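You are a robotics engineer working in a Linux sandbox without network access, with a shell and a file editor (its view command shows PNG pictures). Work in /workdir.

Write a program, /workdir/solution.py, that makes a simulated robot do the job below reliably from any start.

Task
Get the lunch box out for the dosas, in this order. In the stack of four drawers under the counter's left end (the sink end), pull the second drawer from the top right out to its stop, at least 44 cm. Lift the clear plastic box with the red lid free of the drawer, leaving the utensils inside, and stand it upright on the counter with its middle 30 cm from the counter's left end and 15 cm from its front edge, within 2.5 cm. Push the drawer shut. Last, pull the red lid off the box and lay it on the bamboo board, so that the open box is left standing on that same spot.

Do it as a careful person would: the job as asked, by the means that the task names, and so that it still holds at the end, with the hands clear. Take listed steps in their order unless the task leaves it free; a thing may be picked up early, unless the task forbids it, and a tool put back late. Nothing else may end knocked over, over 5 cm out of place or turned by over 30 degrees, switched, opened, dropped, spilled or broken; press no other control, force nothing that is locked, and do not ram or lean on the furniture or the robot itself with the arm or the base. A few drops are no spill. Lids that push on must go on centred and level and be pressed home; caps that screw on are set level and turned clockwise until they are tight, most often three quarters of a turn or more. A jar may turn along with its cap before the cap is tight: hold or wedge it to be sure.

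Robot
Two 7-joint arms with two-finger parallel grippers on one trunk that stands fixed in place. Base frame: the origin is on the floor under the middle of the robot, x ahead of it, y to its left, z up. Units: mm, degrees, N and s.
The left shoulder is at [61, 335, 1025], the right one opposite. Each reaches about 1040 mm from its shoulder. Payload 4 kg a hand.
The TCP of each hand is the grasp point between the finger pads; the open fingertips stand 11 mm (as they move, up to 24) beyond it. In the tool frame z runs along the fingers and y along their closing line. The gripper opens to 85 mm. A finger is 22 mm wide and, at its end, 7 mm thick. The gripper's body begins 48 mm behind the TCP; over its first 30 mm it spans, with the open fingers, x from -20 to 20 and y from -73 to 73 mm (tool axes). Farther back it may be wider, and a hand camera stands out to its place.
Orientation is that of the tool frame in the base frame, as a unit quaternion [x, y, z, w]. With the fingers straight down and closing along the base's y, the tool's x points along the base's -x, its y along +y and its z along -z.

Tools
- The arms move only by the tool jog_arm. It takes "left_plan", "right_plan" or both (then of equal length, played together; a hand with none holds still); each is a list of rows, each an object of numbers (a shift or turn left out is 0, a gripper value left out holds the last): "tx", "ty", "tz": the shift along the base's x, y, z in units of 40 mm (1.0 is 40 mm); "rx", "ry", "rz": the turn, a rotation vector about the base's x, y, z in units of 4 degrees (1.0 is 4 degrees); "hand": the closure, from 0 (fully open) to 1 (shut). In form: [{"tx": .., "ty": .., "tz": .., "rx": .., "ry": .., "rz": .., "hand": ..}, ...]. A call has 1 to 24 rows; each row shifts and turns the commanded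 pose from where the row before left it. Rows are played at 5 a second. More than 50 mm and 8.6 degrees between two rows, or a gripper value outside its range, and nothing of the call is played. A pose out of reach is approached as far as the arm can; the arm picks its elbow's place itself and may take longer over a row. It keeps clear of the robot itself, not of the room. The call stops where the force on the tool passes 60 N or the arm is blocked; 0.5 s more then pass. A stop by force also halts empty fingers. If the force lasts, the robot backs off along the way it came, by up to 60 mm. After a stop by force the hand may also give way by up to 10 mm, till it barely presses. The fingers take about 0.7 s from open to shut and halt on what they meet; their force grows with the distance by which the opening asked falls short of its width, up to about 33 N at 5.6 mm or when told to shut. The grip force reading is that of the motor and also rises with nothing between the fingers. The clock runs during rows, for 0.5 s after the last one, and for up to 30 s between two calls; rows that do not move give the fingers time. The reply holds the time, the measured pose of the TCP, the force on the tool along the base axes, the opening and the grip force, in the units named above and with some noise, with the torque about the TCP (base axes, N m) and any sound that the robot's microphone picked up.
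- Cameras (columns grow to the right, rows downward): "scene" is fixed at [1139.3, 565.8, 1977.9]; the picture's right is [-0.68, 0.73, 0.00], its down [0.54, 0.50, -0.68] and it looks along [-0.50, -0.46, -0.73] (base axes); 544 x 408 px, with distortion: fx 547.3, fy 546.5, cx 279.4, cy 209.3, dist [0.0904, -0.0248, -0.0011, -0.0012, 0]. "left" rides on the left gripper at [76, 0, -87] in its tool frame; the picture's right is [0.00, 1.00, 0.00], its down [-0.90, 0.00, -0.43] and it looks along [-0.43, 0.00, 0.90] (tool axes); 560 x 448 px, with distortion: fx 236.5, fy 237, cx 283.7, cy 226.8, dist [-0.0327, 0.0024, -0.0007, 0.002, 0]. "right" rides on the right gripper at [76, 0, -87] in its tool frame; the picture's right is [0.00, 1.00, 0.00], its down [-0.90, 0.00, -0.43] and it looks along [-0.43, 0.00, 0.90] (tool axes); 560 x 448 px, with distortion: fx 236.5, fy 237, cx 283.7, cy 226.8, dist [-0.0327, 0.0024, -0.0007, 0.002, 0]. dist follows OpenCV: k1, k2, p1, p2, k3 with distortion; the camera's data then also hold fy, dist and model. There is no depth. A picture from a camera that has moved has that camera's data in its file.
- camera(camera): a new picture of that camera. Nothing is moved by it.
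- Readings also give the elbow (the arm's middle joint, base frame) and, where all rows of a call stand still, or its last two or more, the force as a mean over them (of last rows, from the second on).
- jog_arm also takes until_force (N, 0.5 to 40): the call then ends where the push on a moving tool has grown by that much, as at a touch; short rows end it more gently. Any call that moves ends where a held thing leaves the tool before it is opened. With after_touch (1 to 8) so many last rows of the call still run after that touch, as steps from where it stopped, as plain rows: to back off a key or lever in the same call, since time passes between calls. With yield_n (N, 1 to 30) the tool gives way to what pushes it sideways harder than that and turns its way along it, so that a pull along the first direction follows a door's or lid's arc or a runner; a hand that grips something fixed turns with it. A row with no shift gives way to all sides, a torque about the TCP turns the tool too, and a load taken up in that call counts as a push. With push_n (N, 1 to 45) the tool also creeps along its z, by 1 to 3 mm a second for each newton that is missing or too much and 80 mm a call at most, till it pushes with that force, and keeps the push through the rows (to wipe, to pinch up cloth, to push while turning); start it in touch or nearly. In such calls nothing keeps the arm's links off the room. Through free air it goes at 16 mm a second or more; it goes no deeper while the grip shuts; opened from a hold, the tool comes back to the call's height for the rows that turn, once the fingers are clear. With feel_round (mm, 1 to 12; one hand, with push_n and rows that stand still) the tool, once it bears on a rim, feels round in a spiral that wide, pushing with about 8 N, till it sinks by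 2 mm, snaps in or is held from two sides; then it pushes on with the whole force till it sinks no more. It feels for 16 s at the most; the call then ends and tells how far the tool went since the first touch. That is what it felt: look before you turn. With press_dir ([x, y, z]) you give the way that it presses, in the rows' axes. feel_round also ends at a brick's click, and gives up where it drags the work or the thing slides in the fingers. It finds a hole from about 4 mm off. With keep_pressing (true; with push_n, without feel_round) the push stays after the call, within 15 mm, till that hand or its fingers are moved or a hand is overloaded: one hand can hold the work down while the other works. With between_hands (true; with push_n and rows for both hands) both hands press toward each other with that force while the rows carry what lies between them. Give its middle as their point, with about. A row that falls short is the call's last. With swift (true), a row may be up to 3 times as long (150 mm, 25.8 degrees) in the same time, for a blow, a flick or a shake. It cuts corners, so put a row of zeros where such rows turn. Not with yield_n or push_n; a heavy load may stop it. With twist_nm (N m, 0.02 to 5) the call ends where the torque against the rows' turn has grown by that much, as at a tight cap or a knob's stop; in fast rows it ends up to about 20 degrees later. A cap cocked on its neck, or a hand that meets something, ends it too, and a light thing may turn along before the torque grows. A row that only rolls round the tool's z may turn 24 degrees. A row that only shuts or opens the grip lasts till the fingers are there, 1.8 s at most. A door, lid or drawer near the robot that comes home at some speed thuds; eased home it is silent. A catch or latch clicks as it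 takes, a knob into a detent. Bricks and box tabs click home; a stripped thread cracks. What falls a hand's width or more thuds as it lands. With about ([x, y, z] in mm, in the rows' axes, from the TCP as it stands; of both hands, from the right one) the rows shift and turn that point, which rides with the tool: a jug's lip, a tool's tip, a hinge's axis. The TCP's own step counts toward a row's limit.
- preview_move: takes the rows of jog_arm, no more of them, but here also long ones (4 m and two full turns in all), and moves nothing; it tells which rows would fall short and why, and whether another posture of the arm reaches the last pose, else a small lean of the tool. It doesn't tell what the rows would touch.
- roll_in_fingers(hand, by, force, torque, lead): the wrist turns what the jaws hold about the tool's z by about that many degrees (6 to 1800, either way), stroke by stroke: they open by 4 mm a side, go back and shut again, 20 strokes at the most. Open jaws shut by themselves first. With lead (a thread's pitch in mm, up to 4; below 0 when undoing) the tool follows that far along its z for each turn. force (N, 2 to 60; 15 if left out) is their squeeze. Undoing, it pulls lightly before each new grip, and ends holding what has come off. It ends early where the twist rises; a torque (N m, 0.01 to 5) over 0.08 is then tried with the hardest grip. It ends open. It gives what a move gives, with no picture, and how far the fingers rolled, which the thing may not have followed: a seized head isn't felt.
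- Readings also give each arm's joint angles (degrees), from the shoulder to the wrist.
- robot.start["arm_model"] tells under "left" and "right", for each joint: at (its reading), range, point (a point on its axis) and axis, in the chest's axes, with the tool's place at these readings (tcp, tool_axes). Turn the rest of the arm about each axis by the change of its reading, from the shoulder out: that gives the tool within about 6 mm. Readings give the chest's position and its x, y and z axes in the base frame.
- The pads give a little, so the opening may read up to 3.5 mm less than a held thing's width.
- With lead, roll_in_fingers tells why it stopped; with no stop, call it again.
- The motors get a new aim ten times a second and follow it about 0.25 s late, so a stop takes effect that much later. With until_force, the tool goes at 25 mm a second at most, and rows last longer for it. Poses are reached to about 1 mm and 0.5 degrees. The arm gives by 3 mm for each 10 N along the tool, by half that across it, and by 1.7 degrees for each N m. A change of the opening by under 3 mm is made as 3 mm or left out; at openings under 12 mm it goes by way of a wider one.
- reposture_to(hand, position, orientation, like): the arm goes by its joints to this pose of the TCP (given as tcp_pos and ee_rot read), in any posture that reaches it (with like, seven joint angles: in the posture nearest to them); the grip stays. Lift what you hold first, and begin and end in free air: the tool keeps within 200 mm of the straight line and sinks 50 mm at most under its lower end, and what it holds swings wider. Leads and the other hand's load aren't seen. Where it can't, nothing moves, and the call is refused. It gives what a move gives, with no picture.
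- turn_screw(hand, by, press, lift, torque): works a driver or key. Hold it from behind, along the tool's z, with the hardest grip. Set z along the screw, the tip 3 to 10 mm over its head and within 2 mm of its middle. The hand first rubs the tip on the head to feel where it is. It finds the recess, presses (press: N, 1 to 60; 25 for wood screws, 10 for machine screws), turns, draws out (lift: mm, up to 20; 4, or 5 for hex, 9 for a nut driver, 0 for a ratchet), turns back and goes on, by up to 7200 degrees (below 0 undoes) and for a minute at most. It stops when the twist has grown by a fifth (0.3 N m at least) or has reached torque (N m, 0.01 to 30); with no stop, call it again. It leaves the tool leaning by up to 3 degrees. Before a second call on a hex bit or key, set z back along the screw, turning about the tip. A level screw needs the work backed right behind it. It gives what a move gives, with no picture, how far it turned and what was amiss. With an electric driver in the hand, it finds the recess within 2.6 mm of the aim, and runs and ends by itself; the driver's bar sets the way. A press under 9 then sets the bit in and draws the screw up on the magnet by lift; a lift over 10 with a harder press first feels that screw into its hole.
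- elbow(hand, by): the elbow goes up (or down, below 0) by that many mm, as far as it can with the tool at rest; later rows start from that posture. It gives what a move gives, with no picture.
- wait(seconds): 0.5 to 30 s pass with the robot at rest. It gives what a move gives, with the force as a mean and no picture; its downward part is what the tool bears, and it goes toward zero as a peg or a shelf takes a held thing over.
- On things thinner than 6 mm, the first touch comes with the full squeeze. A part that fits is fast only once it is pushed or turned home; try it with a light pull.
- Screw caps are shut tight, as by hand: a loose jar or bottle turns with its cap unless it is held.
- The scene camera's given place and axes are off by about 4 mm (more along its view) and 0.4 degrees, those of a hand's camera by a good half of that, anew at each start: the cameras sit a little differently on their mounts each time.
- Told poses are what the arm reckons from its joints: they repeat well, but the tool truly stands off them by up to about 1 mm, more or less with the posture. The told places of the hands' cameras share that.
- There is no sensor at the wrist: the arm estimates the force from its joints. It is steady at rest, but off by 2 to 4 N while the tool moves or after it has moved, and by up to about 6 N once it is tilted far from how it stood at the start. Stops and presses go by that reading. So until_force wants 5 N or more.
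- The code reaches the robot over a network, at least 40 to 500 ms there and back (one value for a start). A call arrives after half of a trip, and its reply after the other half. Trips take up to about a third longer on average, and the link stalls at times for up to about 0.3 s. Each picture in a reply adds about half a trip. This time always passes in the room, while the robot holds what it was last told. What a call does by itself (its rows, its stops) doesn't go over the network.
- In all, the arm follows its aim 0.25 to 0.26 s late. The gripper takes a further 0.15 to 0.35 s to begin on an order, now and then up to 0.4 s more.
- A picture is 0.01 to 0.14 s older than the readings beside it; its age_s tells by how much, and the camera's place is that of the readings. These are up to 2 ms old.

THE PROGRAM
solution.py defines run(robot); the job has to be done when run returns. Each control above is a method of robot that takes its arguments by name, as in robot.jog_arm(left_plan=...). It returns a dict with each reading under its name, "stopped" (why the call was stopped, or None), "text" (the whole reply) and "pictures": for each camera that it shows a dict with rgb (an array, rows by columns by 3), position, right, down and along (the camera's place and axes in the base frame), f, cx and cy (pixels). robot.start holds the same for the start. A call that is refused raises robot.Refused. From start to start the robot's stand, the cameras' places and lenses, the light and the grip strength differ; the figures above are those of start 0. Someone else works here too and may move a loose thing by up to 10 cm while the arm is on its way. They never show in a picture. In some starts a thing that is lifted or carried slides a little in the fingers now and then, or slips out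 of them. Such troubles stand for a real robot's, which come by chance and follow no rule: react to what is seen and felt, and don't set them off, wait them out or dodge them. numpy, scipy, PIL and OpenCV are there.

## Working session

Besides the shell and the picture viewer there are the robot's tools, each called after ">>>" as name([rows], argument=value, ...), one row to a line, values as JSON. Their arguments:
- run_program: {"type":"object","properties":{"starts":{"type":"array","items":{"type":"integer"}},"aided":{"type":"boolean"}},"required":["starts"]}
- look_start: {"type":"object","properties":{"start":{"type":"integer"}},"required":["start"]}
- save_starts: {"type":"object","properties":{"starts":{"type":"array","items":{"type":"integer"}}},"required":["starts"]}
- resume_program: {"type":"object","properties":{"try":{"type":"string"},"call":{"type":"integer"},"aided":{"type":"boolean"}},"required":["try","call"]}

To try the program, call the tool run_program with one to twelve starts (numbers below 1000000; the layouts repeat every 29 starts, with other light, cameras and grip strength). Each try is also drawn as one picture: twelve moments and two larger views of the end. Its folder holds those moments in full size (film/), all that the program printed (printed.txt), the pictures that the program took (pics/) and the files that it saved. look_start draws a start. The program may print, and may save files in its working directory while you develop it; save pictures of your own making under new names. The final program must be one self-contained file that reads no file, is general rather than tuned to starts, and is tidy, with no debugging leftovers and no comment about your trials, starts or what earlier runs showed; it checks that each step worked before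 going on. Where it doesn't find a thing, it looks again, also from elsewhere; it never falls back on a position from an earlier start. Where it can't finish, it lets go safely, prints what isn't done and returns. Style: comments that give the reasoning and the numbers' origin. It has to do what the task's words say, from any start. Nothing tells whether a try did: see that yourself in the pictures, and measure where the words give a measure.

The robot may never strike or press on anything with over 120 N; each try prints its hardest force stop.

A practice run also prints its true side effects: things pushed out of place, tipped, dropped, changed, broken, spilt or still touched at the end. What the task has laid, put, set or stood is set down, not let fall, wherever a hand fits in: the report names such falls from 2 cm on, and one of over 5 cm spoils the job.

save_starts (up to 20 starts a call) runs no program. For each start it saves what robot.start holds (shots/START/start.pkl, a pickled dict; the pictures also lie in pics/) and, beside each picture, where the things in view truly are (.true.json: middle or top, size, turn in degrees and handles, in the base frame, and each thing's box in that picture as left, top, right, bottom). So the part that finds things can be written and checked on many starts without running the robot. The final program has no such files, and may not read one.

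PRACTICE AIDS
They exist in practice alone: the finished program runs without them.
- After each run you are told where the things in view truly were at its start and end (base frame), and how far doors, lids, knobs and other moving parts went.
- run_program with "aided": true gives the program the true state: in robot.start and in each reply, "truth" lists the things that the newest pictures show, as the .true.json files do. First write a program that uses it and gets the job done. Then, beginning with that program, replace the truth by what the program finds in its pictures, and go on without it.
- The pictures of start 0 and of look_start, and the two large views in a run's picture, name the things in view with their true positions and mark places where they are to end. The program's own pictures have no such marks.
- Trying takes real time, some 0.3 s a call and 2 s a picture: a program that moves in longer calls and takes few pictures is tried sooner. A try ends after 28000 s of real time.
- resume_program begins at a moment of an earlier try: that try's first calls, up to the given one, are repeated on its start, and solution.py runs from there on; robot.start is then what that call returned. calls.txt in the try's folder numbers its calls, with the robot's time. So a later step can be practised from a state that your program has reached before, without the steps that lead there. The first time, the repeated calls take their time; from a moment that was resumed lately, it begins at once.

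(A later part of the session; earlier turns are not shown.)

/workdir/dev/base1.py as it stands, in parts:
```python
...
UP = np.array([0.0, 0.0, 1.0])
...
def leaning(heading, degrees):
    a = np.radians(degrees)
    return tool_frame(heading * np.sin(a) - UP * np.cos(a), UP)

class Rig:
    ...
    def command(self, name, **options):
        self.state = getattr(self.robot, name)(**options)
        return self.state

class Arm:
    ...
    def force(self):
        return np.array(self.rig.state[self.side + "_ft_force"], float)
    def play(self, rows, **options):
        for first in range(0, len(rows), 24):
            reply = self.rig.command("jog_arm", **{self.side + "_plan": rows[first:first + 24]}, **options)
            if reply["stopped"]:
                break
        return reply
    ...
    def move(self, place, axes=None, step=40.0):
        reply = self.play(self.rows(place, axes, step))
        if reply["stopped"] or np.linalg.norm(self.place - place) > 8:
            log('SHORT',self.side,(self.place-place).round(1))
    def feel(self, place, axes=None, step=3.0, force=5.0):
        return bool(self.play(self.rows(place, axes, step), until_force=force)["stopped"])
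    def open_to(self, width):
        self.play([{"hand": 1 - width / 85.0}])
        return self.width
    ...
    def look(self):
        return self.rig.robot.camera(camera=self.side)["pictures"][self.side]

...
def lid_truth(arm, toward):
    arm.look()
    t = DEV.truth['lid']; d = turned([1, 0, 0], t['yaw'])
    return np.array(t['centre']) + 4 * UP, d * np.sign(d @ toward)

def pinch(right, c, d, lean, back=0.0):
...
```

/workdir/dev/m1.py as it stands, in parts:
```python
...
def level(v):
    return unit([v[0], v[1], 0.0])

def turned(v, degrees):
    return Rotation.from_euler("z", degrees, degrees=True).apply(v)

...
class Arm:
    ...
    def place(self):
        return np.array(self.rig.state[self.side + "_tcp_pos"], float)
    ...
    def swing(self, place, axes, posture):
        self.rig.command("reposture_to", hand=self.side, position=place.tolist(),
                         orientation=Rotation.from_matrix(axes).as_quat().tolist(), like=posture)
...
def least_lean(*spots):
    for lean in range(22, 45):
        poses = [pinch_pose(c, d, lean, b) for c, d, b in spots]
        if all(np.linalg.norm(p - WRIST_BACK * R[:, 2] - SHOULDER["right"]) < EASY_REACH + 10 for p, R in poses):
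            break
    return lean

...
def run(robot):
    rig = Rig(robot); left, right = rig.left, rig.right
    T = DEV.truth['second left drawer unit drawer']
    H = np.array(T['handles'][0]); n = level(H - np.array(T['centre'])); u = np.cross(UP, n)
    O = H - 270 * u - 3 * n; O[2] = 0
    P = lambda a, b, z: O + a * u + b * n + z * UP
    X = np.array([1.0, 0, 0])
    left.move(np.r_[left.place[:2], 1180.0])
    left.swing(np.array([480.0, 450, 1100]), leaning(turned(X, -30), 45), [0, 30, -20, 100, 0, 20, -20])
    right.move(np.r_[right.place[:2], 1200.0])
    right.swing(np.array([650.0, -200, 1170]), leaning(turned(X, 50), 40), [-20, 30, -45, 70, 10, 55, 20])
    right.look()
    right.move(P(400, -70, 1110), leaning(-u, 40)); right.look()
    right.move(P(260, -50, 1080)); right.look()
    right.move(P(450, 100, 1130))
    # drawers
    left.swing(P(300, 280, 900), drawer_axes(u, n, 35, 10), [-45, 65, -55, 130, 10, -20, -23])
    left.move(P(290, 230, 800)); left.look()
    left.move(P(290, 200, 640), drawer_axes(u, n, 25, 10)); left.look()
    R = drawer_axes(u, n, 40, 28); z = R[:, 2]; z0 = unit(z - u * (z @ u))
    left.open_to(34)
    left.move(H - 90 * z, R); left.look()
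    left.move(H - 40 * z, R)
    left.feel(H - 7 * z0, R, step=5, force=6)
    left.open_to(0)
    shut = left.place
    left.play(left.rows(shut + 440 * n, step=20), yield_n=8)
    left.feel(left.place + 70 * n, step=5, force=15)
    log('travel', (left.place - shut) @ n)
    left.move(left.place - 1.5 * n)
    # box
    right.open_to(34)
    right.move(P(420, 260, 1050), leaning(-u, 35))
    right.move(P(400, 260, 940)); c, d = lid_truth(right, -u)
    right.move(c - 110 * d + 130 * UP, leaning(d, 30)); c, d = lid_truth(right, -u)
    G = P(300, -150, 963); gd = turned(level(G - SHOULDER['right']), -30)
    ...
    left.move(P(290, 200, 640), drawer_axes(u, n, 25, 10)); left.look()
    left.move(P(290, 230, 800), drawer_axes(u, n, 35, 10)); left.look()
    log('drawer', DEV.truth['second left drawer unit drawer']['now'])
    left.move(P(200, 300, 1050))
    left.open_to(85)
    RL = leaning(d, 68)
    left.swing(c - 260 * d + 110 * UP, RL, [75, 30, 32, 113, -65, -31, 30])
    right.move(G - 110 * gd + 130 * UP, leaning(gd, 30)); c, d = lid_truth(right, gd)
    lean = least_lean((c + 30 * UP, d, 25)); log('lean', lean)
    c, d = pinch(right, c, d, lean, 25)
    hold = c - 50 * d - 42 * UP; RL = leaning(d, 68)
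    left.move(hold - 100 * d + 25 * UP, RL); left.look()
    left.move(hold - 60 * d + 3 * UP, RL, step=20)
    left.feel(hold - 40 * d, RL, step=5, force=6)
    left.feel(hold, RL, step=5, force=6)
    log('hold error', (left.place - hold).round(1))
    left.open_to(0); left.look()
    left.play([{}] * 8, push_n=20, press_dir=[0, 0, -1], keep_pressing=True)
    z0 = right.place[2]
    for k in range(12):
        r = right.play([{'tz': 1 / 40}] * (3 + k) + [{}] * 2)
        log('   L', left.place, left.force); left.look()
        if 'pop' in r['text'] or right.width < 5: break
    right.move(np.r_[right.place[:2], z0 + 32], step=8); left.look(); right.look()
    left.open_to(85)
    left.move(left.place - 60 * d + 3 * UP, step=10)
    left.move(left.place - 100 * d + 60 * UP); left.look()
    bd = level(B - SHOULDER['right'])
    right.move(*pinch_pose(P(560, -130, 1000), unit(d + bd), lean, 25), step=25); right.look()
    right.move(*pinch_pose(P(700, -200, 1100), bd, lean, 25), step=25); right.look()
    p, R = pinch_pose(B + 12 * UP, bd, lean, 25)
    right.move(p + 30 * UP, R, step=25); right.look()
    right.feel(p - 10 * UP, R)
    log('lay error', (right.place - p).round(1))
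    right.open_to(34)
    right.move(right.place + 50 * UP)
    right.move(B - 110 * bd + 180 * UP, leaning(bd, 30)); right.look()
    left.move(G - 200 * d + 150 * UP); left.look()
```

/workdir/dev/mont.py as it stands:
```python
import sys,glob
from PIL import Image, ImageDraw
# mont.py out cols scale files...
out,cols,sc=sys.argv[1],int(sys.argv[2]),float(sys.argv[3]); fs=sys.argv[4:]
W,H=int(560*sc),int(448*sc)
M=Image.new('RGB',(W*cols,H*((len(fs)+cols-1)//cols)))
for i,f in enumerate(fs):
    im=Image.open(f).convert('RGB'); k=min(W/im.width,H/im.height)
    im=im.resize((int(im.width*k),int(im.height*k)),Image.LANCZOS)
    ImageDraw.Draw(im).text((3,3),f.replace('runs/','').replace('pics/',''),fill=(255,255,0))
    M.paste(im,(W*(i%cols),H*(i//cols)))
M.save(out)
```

>>> run_program(starts=[4,19,0,1,2,3], aided=true)

```text
start 4: the program ran to its end; ended at 114 s after 50 calls; force stops 0; side effects: tiffin box is still touched; tiffin box/cap is still touched; picture: runs/014_start4/film.png
truly, at the start (base frame, mm): second left drawer unit drawer middle [838.0, -12.0, 636.0], slid to 0.0 (shut 0.0, open 475.0); counter front strip top [293.0, -526.0, 900.0], turned -128.0 degrees; water jug middle [876.0, -170.0, 972.0], turned 72.0 degrees
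truly, at the end (base frame, mm): second left drawer unit drawer middle [522.0, 235.0, 636.0], slid to 400.7 (shut 0.0, open 475.0); food box middle [619.0, -135.0, 931.0], turned 170.0 degrees; counter front strip top [293.0, -526.0, 900.0], turned -128.0 degrees; lid middle [617.0, -131.0, 975.0], turned 170.0 degrees; water jug middle [876.0, -170.0, 972.0], turned 72.0 degrees; top left drawer unit drawer middle [838.0, -12.0, 780.0], slid to 0.0 (shut 0.0, open 475.0); bamboo board middle [710.0, -476.0, 909.0], turned -128.0 degrees; silicone spatula middle [456.0, 109.0, 623.0], turned -38.0 degrees; kitchen scale tare button middle [932.0, 9.0, 919.0], slid to -0.0 (shut 0.0, open 2.0); left pan cupboard door middle [454.0, -180.0, 511.0], turned to 0.0 degrees (shut 0.0, open 108.0); flour tin lid middle [1019.0, -288.0, 1006.0], turned -128.0 degrees
truly, parts that move: second left drawer unit drawer slides from 0 (shut) to 475 (open) mm: 0 at the start, 0 to 400.7 on the way, 400.7 at the end; top left drawer unit drawer slides from 0 (shut) to 475 (open) mm: 0 at the start, 0 to 0 on the way, 0 at the end; third left drawer unit drawer slides from 0 (shut) to 475 (open) mm: 0 at the start, 0 to 0 on the way, 0 at the end; kitchen scale tare button slides from 0 (shut) to 2 (open) mm: -0 at the start, -0 to -0 on the way, -0 at the end; left pan cupboard door turns from 0 (shut) to 108 (open) degrees: 0 at the start, 0 to 0 on the way, 0 at the end
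F [2, 7, 7, 10, 12, 12, 14, 2] True 12.2

start 19: the program ran to its end; ended at 108 s after 49 calls; force stops 0; side effects: tiffin box is still touched; tiffin box/cap is still touched; tiffin box does not stay where it was left; picture: runs/014_start19/film.png
truly, at the start (base frame, mm): second left drawer unit drawer middle [892.0, -211.0, 636.0], slid to 0.0 (shut 0.0, open 475.0); counter front strip top [244.0, -586.0, 900.0], turned -141.0 degrees
truly, at the end (base frame, mm): second left drawer unit drawer middle [642.0, 101.0, 636.0], slid to 399.8 (shut 0.0, open 475.0); food box middle [650.0, -281.0, 931.0], turned 154.0 degrees; counter front strip top [244.0, -586.0, 900.0], turned -141.0 degrees; lid middle [650.0, -274.0, 975.0], turned 154.0 degrees; water jug middle [894.0, -373.0, 972.0], turned 59.0 degrees; top left drawer unit drawer middle [892.0, -211.0, 780.0], slid to 0.0 (shut 0.0, open 475.0); bamboo board middle [661.0, -634.0, 909.0], turned -141.0 degrees; silicone spatula middle [549.0, -7.0, 623.0], turned -51.0 degrees; kitchen scale tare button middle [989.0, -212.0, 919.0], slid to -0.0 (shut 0.0, open 2.0); left pan cupboard door middle [480.0, -286.0, 511.0], turned to 0.0 degrees (shut 0.0, open 108.0)
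truly, parts that move: second left drawer unit drawer slides from 0 (shut) to 475 (open) mm: 0 at the start, 0 to 399.8 on the way, 399.8 at the end; top left drawer unit drawer slides from 0 (shut) to 475 (open) mm: 0 at the start, 0 to 0 on the way, 0 at the end; third left drawer unit drawer slides from 0 (shut) to 475 (open) mm: 0 at the start, 0 to 0 on the way, 0 at the end; kitchen scale tare button slides from 0 (shut) to 2 (open) mm: -0 at the start, -0 to -0 on the way, -0 at the end; left pan cupboard door turns from 0 (shut) to 108 (open) degrees: 0 at the start, 0 to 0 on the way, 0 at the end
F [1, 4, 8, 10, 10, 11, 0] True 12.0

start 0: the program ran to its end; ended at 96 s after 47 calls; force stops 0; side effects: tiffin box is still touched; tiffin box/cap is still touched; tiffin box does not stay where it was left; picture: runs/014_start0/film.png
truly, at the start (base frame, mm): second left drawer unit drawer middle [829.0, -261.0, 636.0], slid to 0.0 (shut 0.0, open 475.0); counter front strip top [178.0, -631.0, 900.0], turned -142.0 degrees
truly, at the end (base frame, mm): second left drawer unit drawer middle [581.0, 53.0, 636.0], slid to 400.1 (shut 0.0, open 475.0); food box middle [588.0, -326.0, 932.0], turned 150.0 degrees; lid middle [587.0, -323.0, 972.0], turned 150.0 degrees; water jug middle [829.0, -423.0, 972.0], turned 58.0 degrees; top left drawer unit drawer middle [829.0, -261.0, 780.0], slid to 0.0 (shut 0.0, open 475.0); bamboo board middle [595.0, -682.0, 909.0], turned -142.0 degrees; silicone spatula middle [487.0, -54.0, 623.0], turned -52.0 degrees; kitchen scale tare button middle [926.0, -263.0, 919.0], slid to -0.0 (shut 0.0, open 2.0); left pan cupboard door middle [416.0, -333.0, 511.0], turned to 0.0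 degrees (shut 0.0, open 108.0)
truly, parts that move: second left drawer unit drawer slides from 0 (shut) to 475 (open) mm: 0 at the start, 0 to 400.1 on the way, 400.1 at the end; top left drawer unit drawer slides from 0 (shut) to 475 (open) mm: 0 at the start, 0 to 0 on the way, 0 at the end; third left drawer unit drawer slides from 0 (shut) to 475 (open) mm: 0 at the start, 0 to 0 on the way, 0 at the end; kitchen scale tare button slides from 0 (shut) to 2 (open) mm: -0 at the start, -0 to -0 on the way, -0 at the end; left pan cupboard door turns from 0 (shut) to 108 (open) degrees: 0 at the start, 0 to 0 on the way, 0 at the end
F [5, 8, 11, 10, 0] True 12.0

start 1: the program ran to its end; ended at 107 s after 46 calls; force stops 0; side effects: tiffin box is still touched; tiffin box/cap is still touched; picture: runs/014_start1/film.png
truly, at the start (base frame, mm): second left drawer unit drawer middle [813.0, -142.0, 636.0], slid to 0.0 (shut 0.0, open 475.0)
truly, at the end (base frame, mm): second left drawer unit drawer middle [536.0, 146.0, 636.0], slid to 399.2 (shut 0.0, open 475.0); food box middle [579.0, -233.0, 933.0], turned 162.0 degrees; counter front strip top [201.0, -574.0, 900.0], turned -136.0 degrees; lid middle [577.0, -231.0, 968.0], turned 162.0 degrees; water jug middle [829.0, -303.0, 972.0], turned 64.0 degrees; top left drawer unit drawer middle [813.0, -142.0, 780.0], slid to 0.0 (shut 0.0, open 475.0); bamboo board middle [621.0, -583.0, 909.0], turned -136.0 degrees; silicone spatula middle [452.0, 30.0, 623.0], turned -46.0 degrees; kitchen scale tare button middle [909.0, -134.0, 919.0], slid to -0.0 (shut 0.0, open 2.0); left pan cupboard door middle [409.0, -254.0, 511.0], turned to 0.0 degrees (shut 0.0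, open 108.0); flour tin lid middle [954.0, -440.0, 1006.0], turned -136.0 degrees
truly, parts that move: second left drawer unit drawer slides from 0 (shut) to 475 (open) mm: 0 at the start, 0 to 399.2 on the way, 399.2 at the end; top left drawer unit drawer slides from 0 (shut) to 475 (open) mm: 0 at the start, 0 to 0 on the way, 0 at the end; third left drawer unit drawer slides from 0 (shut) to 475 (open) mm: 0 at the start, 0 to 0 on the way, 0 at the end; kitchen scale tare button slides from 0 (shut) to 2 (open) mm: -0 at the start, -0 to -0 on the way, -0 at the end; left pan cupboard door turns from 0 (shut) to 108 (open) degrees: 0 at the start, 0 to 0 on the way, 0 at the end
F [3, 5, 6, 0] True 12.1

start 2: the program ran to its end; ended at 94 s after 47 calls; force stops 0; side effects: tiffin box is still touched; tiffin box/cap is still touched; picture: runs/014_start2/film.png
truly, at the start (base frame, mm): second left drawer unit drawer middle [864.0, -98.0, 636.0], slid to 0.0 (shut 0.0, open 475.0); counter front strip top [280.0, -566.0, 900.0], turned -133.0 degrees
truly, at the end (base frame, mm): second left drawer unit drawer middle [571.0, 172.0, 636.0], slid to 399.3 (shut 0.0, open 475.0); food box middle [634.0, -202.0, 932.0], turned 163.0 degrees; counter front strip top [280.0, -566.0, 900.0], turned -133.0 degrees; lid middle [634.0, -198.0, 971.0], turned 163.0 degrees; water jug middle [890.0, -258.0, 972.0], turned 67.0 degrees; top left drawer unit drawer middle [864.0, -98.0, 780.0], slid to 0.0 (shut 0.0, open 475.0); bamboo board middle [700.0, -551.0, 909.0], turned -133.0 degrees; silicone spatula middle [495.0, 52.0, 623.0], turned -43.0 degrees; kitchen scale tare button middle [960.0, -85.0, 919.0], slid to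 -0.0 (shut 0.0, open 2.0); left pan cupboard door middle [468.0, -235.0, 511.0], turned to 0.0 degrees (shut 0.0, open 108.0)
truly, parts that move: second left drawer unit drawer slides from 0 (shut) to 475 (open) mm: 0 at the start, 0 to 399.3 on the way, 399.3 at the end; top left drawer unit drawer slides from 0 (shut) to 475 (open) mm: 0 at the start, 0 to 0 on the way, 0 at the end; third left drawer unit drawer slides from 0 (shut) to 475 (open) mm: 0 at the start, 0 to 0 on the way, 0 at the end; kitchen scale tare button slides from 0 (shut) to 2 (open) mm: -0 at the start, -0 to -0 on the way, -0 at the end; left pan cupboard door turns from 0 (shut) to 108 (open) degrees: 0 at the start, 0 to 0 on the way, 0 at the end
F [5, 6, 8, 14, -2] True 12.0

start 3: the program ran to its end; ended at 95 s after 48 calls; force stops 0; side effects: tiffin box is still touched; tiffin box/cap is still touched; picture: runs/014_start3/film.png
truly, at the start (base frame, mm): second left drawer unit drawer middle [873.0, -96.0, 636.0], slid to 0.0 (shut 0.0, open 475.0); counter front strip top [298.0, -576.0, 900.0], turned -131.0 degrees
truly, at the end (base frame, mm): second left drawer unit drawer middle [574.0, 167.0, 636.0], slid to 397.8 (shut 0.0, open 475.0); food box middle [648.0, -204.0, 932.0], turned 162.0 degrees; lid middle [646.0, -203.0, 972.0], turned 161.0 degrees; water jug middle [902.0, -255.0, 972.0], turned 69.0 degrees; top left drawer unit drawer middle [873.0, -96.0, 780.0], slid to 0.0 (shut 0.0, open 475.0); bamboo board middle [718.0, -552.0, 909.0], turned -131.0 degrees; silicone spatula middle [501.0, 45.0, 623.0], turned -41.0 degrees; kitchen scale tare button middle [968.0, -81.0, 919.0], slid to -0.0 (shut 0.0, open 2.0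); left pan cupboard door middle [480.0, -241.0, 511.0], turned to 0.0 degrees (shut 0.0, open 108.0)
truly, parts that move: second left drawer unit drawer slides from 0 (shut) to 475 (open) mm: 0 at the start, 0 to 397.8 on the way, 397.8 at the end; top left drawer unit drawer slides from 0 (shut) to 475 (open) mm: 0 at the start, 0 to 0 on the way, 0 at the end; third left drawer unit drawer slides from 0 (shut) to 475 (open) mm: 0 at the start, 0 to 0 on the way, 0 at the end; kitchen scale tare button slides from 0 (shut) to 2 (open) mm: -0 at the start, -0 to -0 on the way, -0 at the end; left pan cupboard door turns from 0 (shut) to 108 (open) degrees: 0 at the start, 0 to 0 on the way, 0 at the end
F [1, 3, 6, 8, 9, 0] True 12.0
```

```bash
cd /workdir; grep MARK runs/014_start4/log.txt; tail -18 runs/014_start4/log.txt | cut -c1-170
cat > dev/e2.py <<'E'
BACK=-55
def run(robot):
    rig = Rig(robot); left, right = rig.left, rig.right
    rig.command('wait',seconds=0.5)
    c, d = lid_truth(right, np.array([1.,0,0]))
    c, d = pinch(right, c, d, 22, BACK)
    hold = c - 50 * d - 42 * UP; RL = leaning(d, 68)
    left.move(hold - 90 * d + 25 * UP, RL)
    left.move(hold - 60 * d + 3 * UP, RL, step=20)
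    left.feel(hold, RL, step=5, force=6)
    left.open_to(0)
    left.play([{}] * 8, push_n=35, press_dir=[0, 0, -1], keep_pressing=True)
    F=[]
    for k in range(22):
        r = right.play([{'tz': 1 / 40}] * 2 + [{}] * 2)
        F.append(round(-right.force[2]))
        if 'pop' in r['text'] or right.width < 5 or r['stopped']: break
    print('F',F,'pop' in r['text'],right.width)
    right.look()
E
cat dev/base1.py dev/e2.py dev/proxy.py > solution.py
```

```text
MARK 29
34 t87 pinch:111 R [586.1, -168.1, 990.7] F [-0.1, 0.1, 0.1] w 33.9 q [21, 23, -4, 92, 18, 47, -43] 
35 t88 open_to:73>pinch:112 R [586.2, -168.1, 991.1] F [0.1, 0.2, -0.3] w 12.2 q [21, 23, -4, 92, 18, 47, -43] 
36 camera right look:79>pinch:113 [('lid', [617.0, -130.0, 959.0], 170.0, 0, None), ('bamboo board', [710.0, -476.0, 909.0], -128.0, 0, None)]
37 t91  L [478.5, -108.0, 946.1] F [-0.1, 2.4, 1.4] w 85.1 q [87, 42, 24, 113, -78, -44, 23] 
38 t92  L [507.0, -113.3, 924.4] F [-2.1, 2.1, 1.0] w 85.1 q [84, 46, 24, 111, -73, -42, 19] 
39 t96 feel:71 L [566.7, -122.3, 922.8] F [-0.7, 1.1, 0.2] w 85.1 q [77, 49, 25, 104, -70, -37, 22] {'until_force': 6}
40 t98 open_to:73 L [566.1, -121.1, 922.8] F [-1.0, 2.5, -0.2] w 77.4 q [78, 49, 25, 104, -71, -37, 22] 
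41 t100  L [567.5, -121.8, 921.4] F [-6.7, 8.8, 28.7] w 77.1 q [77, 50, 25, 104, -68, -39, 18] {'push_n': 30}
42 t102  R [586.8, -168.9, 991.4] F [3.6, -1.2, -2.4] w 12.2 q [21, 23, -4, 92, 18, 47, -43] 
43 t104  R [586.7, -169.1, 991.5] F [5.8, -1.0, -7.4] w 12.2 q [21, 23, -4, 92, 18, 47, -43] 
44 t105  R [587.0, -169.5, 991.8] F [3.8, -1.2, -7.0] w 12.2 q [21, 23, -4, 92, 18, 48, -43] 
45 t107  R [586.6, -169.0, 992.7] F [4.6, -0.4, -10.2] w 12.2 q [21, 23, -4, 92, 18, 48, -43] 
46 t109  R [586.0, -168.9, 993.6] F [4.4, 0.7, -12.2] w 12.2 q [21, 23, -4, 92, 18, 48, -43] 
47 t110  R [585.8, -168.7, 994.6] F [3.1, 0.4, -11.6] w 12.2 q [21, 23, -4, 91, 18, 49, -43] 
48 t112  R [585.1, -168.4, 995.3] F [3.9, 0.4, -14.3] w 12.2 q [21, 23, -4, 91, 18, 49, -43] 
49 t114  R [586.2, -168.0, 1006.6] F [1.6, 0.4, -2.0] w 12.2 q [21, 22, -4, 90, 18, 50, -42] 
      ! ['heard: pop']
50 camera right look:79 [('lid', [617.0, -131.0, 975.0], 170.0, 4, None), ('bamboo board', [710.0, -476.0, 909.0], -128.0, 0, None), ('left pan cupboard door', [454.0, -1
```

>>> resume_program(try="014_start4", call=29, aided=true)

```text
start 4: the program ran to its end; ended at 104 s after 16 calls; force stops 0; side effects: none; picture: runs/015_start4/film.png
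truly, at the start (base frame, mm): second left drawer unit drawer middle [838.0, -12.0, 636.0], slid to 0.0 (shut 0.0, open 475.0); counter front strip top [293.0, -526.0, 900.0], turned -128.0 degrees; water jug middle [876.0, -170.0, 972.0], turned 72.0 degrees
truly, at the end (base frame, mm): second left drawer unit drawer middle [522.0, 235.0, 636.0], slid to 400.7 (shut 0.0, open 475.0); food box middle [667.0, -109.0, 930.0], turned 122.0 degrees; counter front strip top [293.0, -526.0, 900.0], turned -128.0 degrees; lid middle [667.0, -109.0, 959.0], turned 122.0 degrees; water jug middle [876.0, -170.0, 972.0], turned 72.0 degrees; bamboo board middle [710.0, -476.0, 909.0], turned -128.0 degrees; top left drawer unit drawer middle [838.0, -12.0, 780.0], slid to 0.0 (shut 0.0, open 475.0); kitchen scale tare button middle [932.0, 9.0, 919.0], slid to -0.0 (shut 0.0, open 2.0); flour tin lid middle [1019.0, -288.0, 1006.0], turned -128.0 degrees; silicone spatula middle [456.0, 109.0, 623.0], turned -38.0 degrees; flour tin middle [1019.0, -288.0, 950.0], turned -128.0 degrees; kitchen scale middle [1034.0, -1.0, 909.0], turned -128.0 degrees; left pan cupboard door middle [454.0, -180.0, 511.0], turned to 0.0 degrees (shut 0.0, open 108.0)
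truly, parts that move: second left drawer unit drawer slides from 0 (shut) to 475 (open) mm: 0 at the start, 0 to 400.7 on the way, 400.7 at the end; top left drawer unit drawer slides from 0 (shut) to 475 (open) mm: 0 at the start, 0 to 0 on the way, 0 at the end; third left drawer unit drawer slides from 0 (shut) to 475 (open) mm: 0 at the start, 0 to 0 on the way, 0 at the end; kitchen scale tare button slides from 0 (shut) to 2 (open) mm: -0 at the start, -0 to -0 on the way, -0 at the end; left pan cupboard door turns from 0 (shut) to 108 (open) degrees: 0 at the start, 0 to 0 on the way, 0 at the end
F [2] False 0.0
```

```bash
cd /workdir; cut -c1-200 runs/015_start4/log.txt; python3 dev/mont.py /tmp/a.png 3 1.0 runs/015_start4/pics/*.png
```

```text
1 t82  L [434.1, -0.1, 1063.1] F [-1.3, 1.5, 1.0] w 85.1 q [94, 16, 27, 129, -82, -48, 38] 
1 t82  R [609.6, -172.5, 1050.9] F [-0.3, -0.3, -0.7] w 33.9 q [19, 23, -5, 80, 16, 58, -38] 
2 camera right look:79>lid_truth:98 [('lid', [616.0, -130.0, 959.0], 171.0, 0, None), ('bamboo board', [710.0, -476.0, 909.0], -128.0, 0, None)]
3 t84 pinch:104 R [665.2, -181.5, 1048.8] F [-1.4, -0.6, -1.0] w 33.9 q [16, 30, -5, 70, 14, 62, -34] 
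4 camera right look:79>lid_truth:98>pinch:105 [('lid', [616.0, -130.0, 959.0], 171.0, 0, None), ('bamboo board', [710.0, -476.0, 909.0], -128.0, 0, None)]
5 t86 pinch:107 R [665.2, -181.4, 1002.7] F [-1.1, 0.2, 0.4] w 33.9 q [16, 31, -4, 76, 15, 54, -35] 
6 t88 feel:71>pinch:108 R [665.6, -181.1, 989.3] F [-1.1, -0.6, 1.3] w 33.9 q [16, 32, -4, 78, 16, 52, -36] {'until_force': 5.0}
      ! ["stopped in row 10 (right hand): the force on the tool changed by as much as was asked; the commanded pose now lies on the row's line, as far along as the tool got"]
touch error [0.6 0.2 0.4]
7 t90 pinch:111 R [665.2, -180.9, 990.3] F [-0.5, -0.2, -0.1] w 33.9 q [16, 32, -4, 78, 16, 52, -36] 
8 t91 open_to:73>pinch:112 R [666.0, -180.8, 993.6] F [-0.8, 0.5, 2.4] w 0.0 q [16, 32, -4, 77, 16, 52, -36] 
9 camera right look:79>pinch:113 [('lid', [667.0, -109.0, 959.0], 122.0, 0, None), ('bamboo board', [710.0, -476.0, 909.0], -128.0, 0, None)]
10 t94  L [477.2, -108.3, 946.2] F [-0.3, 1.3, 1.9] w 85.1 q [88, 42, 24, 113, -78, -44, 23] 
11 t95  L [507.7, -112.3, 924.8] F [-0.7, 1.9, 1.3] w 85.1 q [84, 46, 24, 111, -73, -42, 20] 
12 t98 feel:71 L [566.6, -122.0, 920.9] F [0.2, 1.8, 0.3] w 85.1 q [77, 49, 25, 104, -69, -37, 20] {'until_force': 6}
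13 t100 open_to:73 L [566.1, -122.3, 921.3] F [0.0, 2.2, 0.2] w 0.0 q [78, 49, 25, 104, -70, -37, 21] 
14 t102  L [566.0, -122.5, 919.7] F [-1.1, 1.2, 0.6] w 0.0 q [78, 50, 25, 104, -69, -38, 20] {'push_n': 35}
      ! ['stopped in row 4 (right hand): the held thing left the tool; the commanded pose is now the measured one']
15 t104  R [665.9, -181.3, 995.5] F [-0.7, 0.5, -1.8] w 0.0 q [16, 32, -4, 77, 16, 52, -36] 
16 camera right look:79 [('lid', [667.0, -109.0, 959.0], 122.0, 0, None), ('bamboo board', [710.0, -476.0, 909.0], -128.0, 0, None), ('left pan cupboard door', [454.0, -180.0, 511.0], None, None, 0.0)
```

```bash
cd /workdir; sed -i 's/^BACK=-55/BACK=-35/' dev/e2.py; cat dev/base1.py dev/e2.py dev/proxy.py > solution.py
```

```text
(no output)
```

>>> resume_program(try="014_start4", call=29, aided=true)

```text
start 4: the program ran to its end; ended at 126 s after 28 calls; force stops 0; side effects: tiffin box is still touched; tiffin box/cap is still touched; counter is still touched; picture: runs/016_start4/film.png
truly, at the start (base frame, mm): second left drawer unit drawer middle [838.0, -12.0, 636.0], slid to 0.0 (shut 0.0, open 475.0); counter front strip top [293.0, -526.0, 900.0], turned -128.0 degrees; water jug middle [876.0, -170.0, 972.0], turned 72.0 degrees
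truly, at the end (base frame, mm): second left drawer unit drawer middle [522.0, 235.0, 636.0], slid to 400.7 (shut 0.0, open 475.0); food box middle [621.0, -137.0, 932.0], turned 171.0 degrees; counter front strip top [293.0, -526.0, 900.0], turned -128.0 degrees; lid middle [617.0, -132.0, 979.0], turned 172.0 degrees; water jug middle [876.0, -170.0, 972.0], turned 72.0 degrees; top left drawer unit drawer middle [838.0, -12.0, 780.0], slid to 0.0 (shut 0.0, open 475.0); bamboo board middle [710.0, -476.0, 909.0], turned -128.0 degrees; kitchen scale tare button middle [932.0, 9.0, 919.0], slid to -0.0 (shut 0.0, open 2.0); silicone spatula middle [456.0, 109.0, 623.0], turned -38.0 degrees; flour tin lid middle [1019.0, -288.0, 1006.0], turned -128.0 degrees; flour tin middle [1019.0, -288.0, 950.0], turned -128.0 degrees; left pan cupboard door middle [454.0, -180.0, 511.0], turned to 0.0 degrees (shut 0.0, open 108.0); kitchen scale middle [1034.0, -1.0, 909.0], turned -128.0 degrees
truly, parts that move: second left drawer unit drawer slides from 0 (shut) to 475 (open) mm: 0 at the start, 0 to 400.7 on the way, 400.7 at the end; top left drawer unit drawer slides from 0 (shut) to 475 (open) mm: 0 at the start, 0 to 0 on the way, 0 at the end; kitchen scale tare button slides from 0 (shut) to 2 (open) mm: -0 at the start, -0 to -0 on the way, -0 at the end; left pan cupboard door turns from 0 (shut) to 108 (open) degrees: 0 at the start, 0 to 0 on the way, 0 at the end
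F [4, 3, 6, 7, 11, 11, 11, 12, 11, 13, 14, 13, 1] True 12.2
```

```bash
cd /workdir; cut -c1-160 runs/016_start4/log.txt | tail -22
```

```text
8 t90 open_to:73>pinch:112 R [645.5, -178.1, 990.3] F [-0.1, -0.2, 0.3] w 12.2 q [17, 30, -4, 82, 16, 50, -38] 
9 camera right look:79>pinch:113 [('food box', [616.0, -130.0, 930.0], 171.0, 0, None), ('lid', [616.0, -130.0, 959.0], 171.0, 0, None), ('bamboo board', [710.0
10 t93  L [478.2, -107.5, 945.9] F [-0.4, 1.7, 1.4] w 85.1 q [87, 42, 24, 113, -78, -44, 24] 
11 t94  L [507.1, -112.6, 924.0] F [-0.8, 1.6, 1.0] w 85.1 q [84, 46, 24, 111, -73, -42, 19] 
12 t98 feel:71 L [566.7, -121.6, 921.4] F [-0.4, 1.5, 0.5] w 85.1 q [77, 49, 25, 104, -70, -37, 22] {'until_force': 6}
13 t100 open_to:73 L [566.0, -121.8, 922.0] F [-1.9, 2.7, 0.2] w 77.4 q [78, 49, 25, 104, -71, -37, 22] 
14 t103  L [567.5, -122.6, 918.3] F [-8.5, 7.3, 32.7] w 76.8 q [77, 50, 25, 103, -70, -37, 21] {'push_n': 35}
15 t104  R [646.1, -179.9, 991.0] F [5.0, -1.6, -3.8] w 12.2 q [17, 30, -4, 82, 16, 50, -38] 
16 t106  R [645.9, -179.6, 992.1] F [3.5, -1.9, -3.4] w 12.2 q [17, 30, -4, 81, 16, 50, -38] 
17 t108  R [645.7, -179.2, 993.5] F [3.8, -2.0, -6.4] w 12.2 q [17, 30, -4, 81, 16, 51, -38] 
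18 t109  R [645.2, -179.2, 995.0] F [3.6, -2.5, -6.9] w 12.2 q [17, 29, -4, 81, 16, 51, -38] 
19 t111  R [644.6, -178.2, 997.4] F [-1.4, -1.2, -10.8] w 12.2 q [17, 29, -4, 81, 16, 52, -37] 
20 t113  R [644.1, -177.7, 999.7] F [-3.2, 0.7, -10.8] w 12.2 q [18, 29, -4, 81, 16, 52, -37] 
21 t114  R [643.8, -177.7, 1001.1] F [-3.8, 1.6, -11.3] w 12.2 q [17, 29, -4, 80, 16, 52, -37] 
22 t116  R [643.3, -177.1, 1003.2] F [-4.5, 1.3, -12.1] w 12.2 q [17, 29, -4, 80, 16, 53, -37] 
23 t118  R [643.0, -177.1, 1005.2] F [-4.3, 1.4, -11.3] w 12.2 q [18, 29, -4, 80, 16, 53, -37] 
24 t119  R [643.1, -176.7, 1006.6] F [-4.6, 1.8, -13.4] w 12.2 q [17, 29, -4, 80, 16, 53, -37] 
25 t121  R [642.6, -176.8, 1008.0] F [-4.9, 2.1, -14.1] w 12.2 q [17, 29, -4, 79, 16, 54, -37] 
26 t122  R [642.3, -176.5, 1009.4] F [-4.8, 2.4, -13.1] w 12.2 q [17, 29, -4, 79, 16, 54, -37] 
27 t125  R [645.7, -178.5, 1016.1] F [0.0, 1.3, -1.2] w 12.2 q [17, 29, -4, 78, 16, 55, -36] 
      ! ['heard: pop']
28 camera right look:79 [('food box', [621.0, -137.0, 932.0], 171.0, 1, None), ('lid', [617.0, -132.0, 978.0], 172.0, 8, None), ('bamboo board', [710.0, -476.0,
```

```bash
cd /workdir; cat > dev/e3.py <<'E'
def run(robot):
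    rig = Rig(robot); left, right = rig.left, rig.right
    for h,nr in [(12,1),(16,1),(20,1),(25,1),(32,1),(40,1)]:
        r = right.play([{'tz': h / nr / 40}] * nr )
        print(h,nr,'pop' in r['text'],right.width,right.force,r['stopped'],right.place,left.place)
        if 'pop' in r['text'] or right.width < 5: break
        right.play([{'tz': -h / 2 / 40}] * 2 )
    right.look(); left.look()
E
cat dev/base1.py dev/e3.py dev/proxy.py > solution.py
```

```text
(no output)
```

>>> resume_program(try="013_start4", call=81, aided=true)

```text
start 4: the program ran to its end; ended at 167 s after 7 calls; force stops 0; side effects: tiffin box is still touched; tiffin box/cap is still touched; picture: runs/017_start4/film.png
truly, at the start (base frame, mm): second left drawer unit drawer middle [838.0, -12.0, 636.0], slid to 0.0 (shut 0.0, open 475.0); counter front strip top [293.0, -526.0, 900.0], turned -128.0 degrees; water jug middle [876.0, -170.0, 972.0], turned 72.0 degrees
truly, at the end (base frame, mm): second left drawer unit drawer middle [838.0, -12.0, 636.0], slid to -0.0 (shut 0.0, open 475.0); food box middle [749.0, 17.0, 930.0], turned 177.0 degrees; counter front strip top [293.0, -526.0, 900.0], turned -128.0 degrees; lid middle [748.0, 19.0, 982.0], turned 177.0 degrees; top left drawer unit drawer middle [838.0, -12.0, 780.0], slid to 0.0 (shut 0.0, open 475.0); water jug middle [876.0, -170.0, 972.0], turned 72.0 degrees; kitchen scale tare button middle [932.0, 9.0, 919.0], slid to -0.0 (shut 0.0, open 2.0); kitchen scale middle [1034.0, -1.0, 909.0], turned -128.0 degrees; flour tin lid middle [1019.0, -288.0, 1006.0], turned -128.0 degrees; flour tin middle [1019.0, -288.0, 950.0], turned -128.0 degrees
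truly, parts that move: second left drawer unit drawer slides from 0 (shut) to 475 (open) mm: 0 at the start, 0 to 463.2 on the way, -0 at the end; kitchen scale tare button slides from 0 (shut) to 2 (open) mm: -0 at the start, -0 to -0 on the way, -0 at the end; top left drawer unit drawer slides from 0 (shut) to 475 (open) mm: 0 at the start, 0 to 0 on the way, 0 at the end; left pan cupboard door turns from 0 (shut) to 108 (open) degrees: 0 at the start, 0 to 0 on the way, 0 at the end; third left drawer unit drawer slides from 0 (shut) to 475 (open) mm: 0 at the start, 0 to 0 on the way, 0 at the end
12 1 False 12.2 [  5.3   2.4 -13.6] None [721.2 -23.1 992. ] [697.9  20.4 921.9]
16 1 False 12.2 [  4.4   1.1 -15.4] None [721.3 -22.9 992.6] [698.   20.4 922. ]
20 1 True 12.2 [-1.4  0.  -0.8] None [ 721.6  -22.3 1013.6] [698.9  20.3 921. ]
```

```bash
cd /workdir; cut -c1-200 runs/017_start4/log.txt | tail -22
```

```text
1 t160  R [721.2, -23.1, 992.0] F [5.3, 2.4, -13.6] w 12.2 q [23, 51, -21, 44, 31, 71, -43] 
2 t162  R [722.1, -24.0, 990.8] F [2.8, 0.4, -1.1] w 12.2 q [22, 50, -21, 45, 31, 70, -43] 
3 t163  R [721.3, -22.9, 992.6] F [4.4, 1.1, -15.4] w 12.2 q [23, 51, -21, 44, 31, 72, -43] 
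4 t164  R [722.4, -24.1, 990.8] F [2.7, -0.4, -0.3] w 12.2 q [22, 50, -21, 45, 31, 70, -43] 
5 t166  R [721.6, -22.3, 1013.6] F [-1.4, 0.0, -0.8] w 12.2 q [23, 50, -21, 41, 30, 74, -42] 
      ! ['heard: pop']
6 camera right look:79 [('lid', [748.0, 19.0, 982.0], 177.0, 2, None)]
7 camera left look:79 [('food box', [749.0, 17.0, 930.0], 177.0, 0, None), ('lid', [748.0, 19.0, 982.0], 177.0, 2, None)]
```

```bash
cd /workdir
python3 dev/mont.py /tmp/a.png 4 0.9 runs/013_start4/pics/0{07,09,11,17,19,23,36,39,41,47,49,53,56,61,63,66}_*.png
```

```text
(no output)
```

View /tmp/a.png

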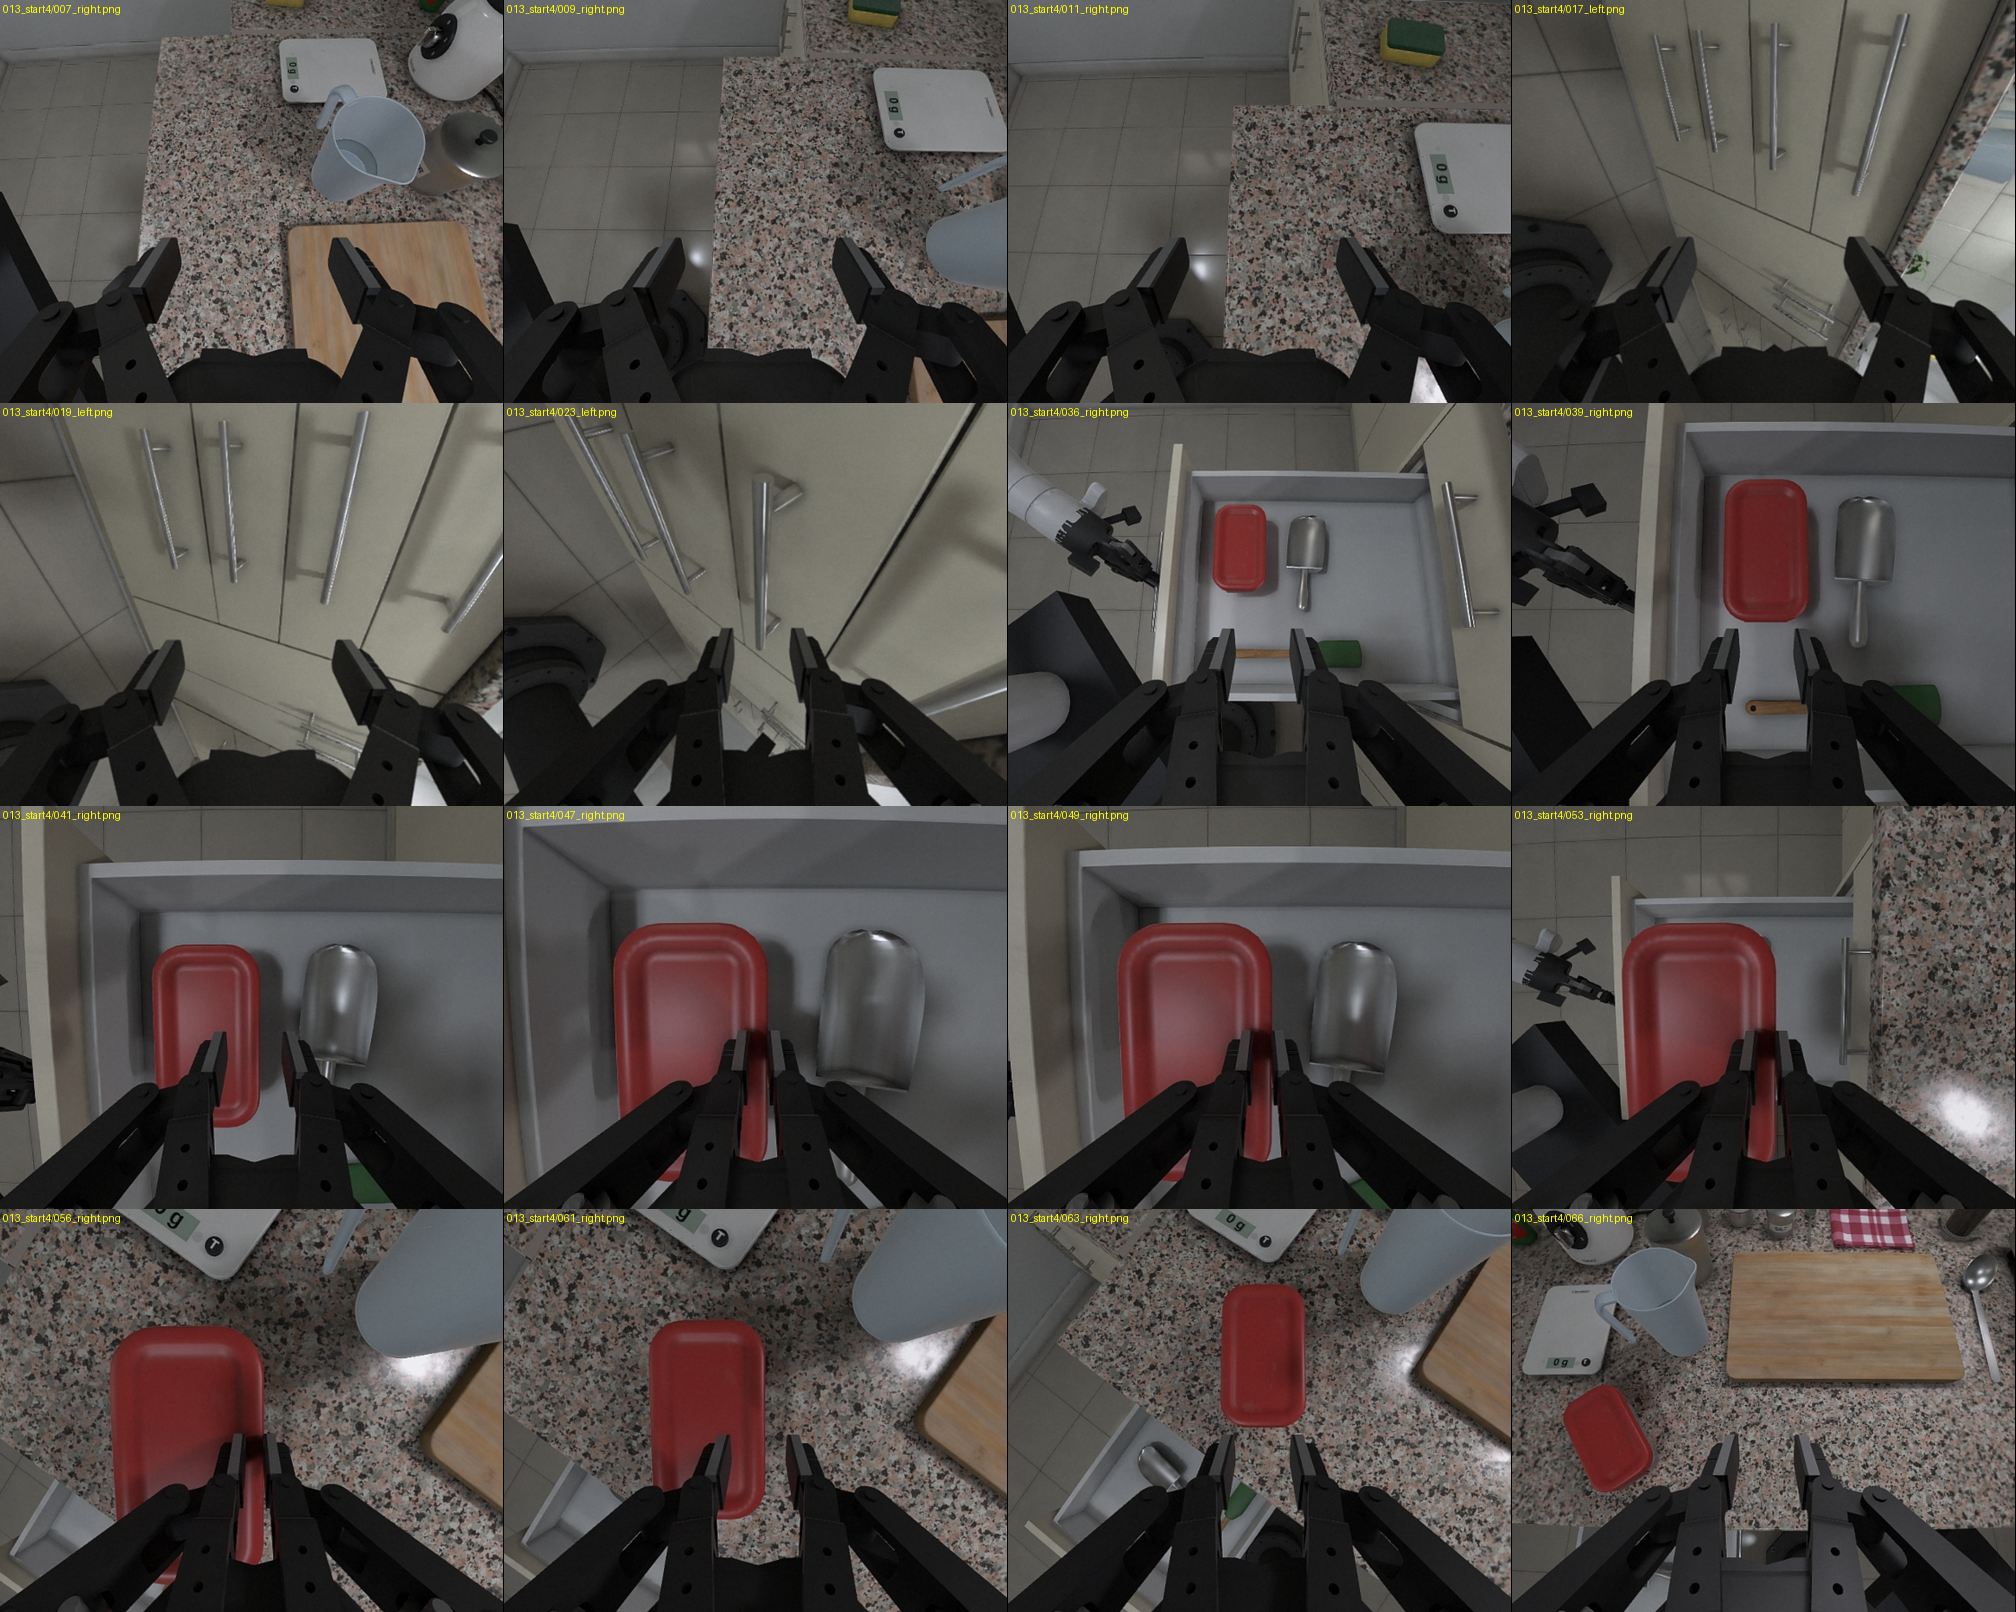

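```bash
cd /workdir; python3 - <<'E'
s=open('dev/m1.py').read()
s=s.replace("""    left.move(np.r_[left.place[:2], 1180.0])
    left.swing(np.array([480.0, 450, 1100]), leaning(turned(X, -30), 45), [0, 30, -20, 100, 0, 20, -20])
""","""    left.move(np.array([420.0, 480, 1150]))
""")
s=s.replace("left.move(P(290, 200, 640)","left.move(P(290, 200, 680)")
s=s.replace("shut + 440 * n, step=20","shut + 410 * n, step=20").replace("left.place + 70 * n, step=5, force=15","left.place + 100 * n, step=5, force=14")
a=s.index("    for k in range(12):"); b=s.index("    bd = level(B")
s=s[:a]+"""    for h in (18,24,32,44):
        r = right.play([{'tz': h / 40}])
        if 'pop' in r['text'] or right.width < 5: break
        right.play([{'tz': -h / 80}] * 2)
    print('tug',h,'pop' in r['text'],right.width)
    right.move(np.r_[right.place[:2], z0 + 40], step=8); left.look(); right.look()
    left.play([{}] * 8, push_n=5, press_dir=[0, 0, -1])
    left.open_to(85)
    left.move(left.place - 60 * d + 6 * UP, step=10)
    left.move(left.place - 100 * d + 60 * UP); left.look()
"""+s[b:]
s=s.replace("least_lean((c + 30 * UP, d, 25))","least_lean((c + 40 * UP, d, 25))").replace("B + 12 * UP","B + 24 * UP")
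open('dev/m1.py','w').write(s)
E
cat dev/m1.py dev/proxy.py > solution.py
```

```text
(no output)
```

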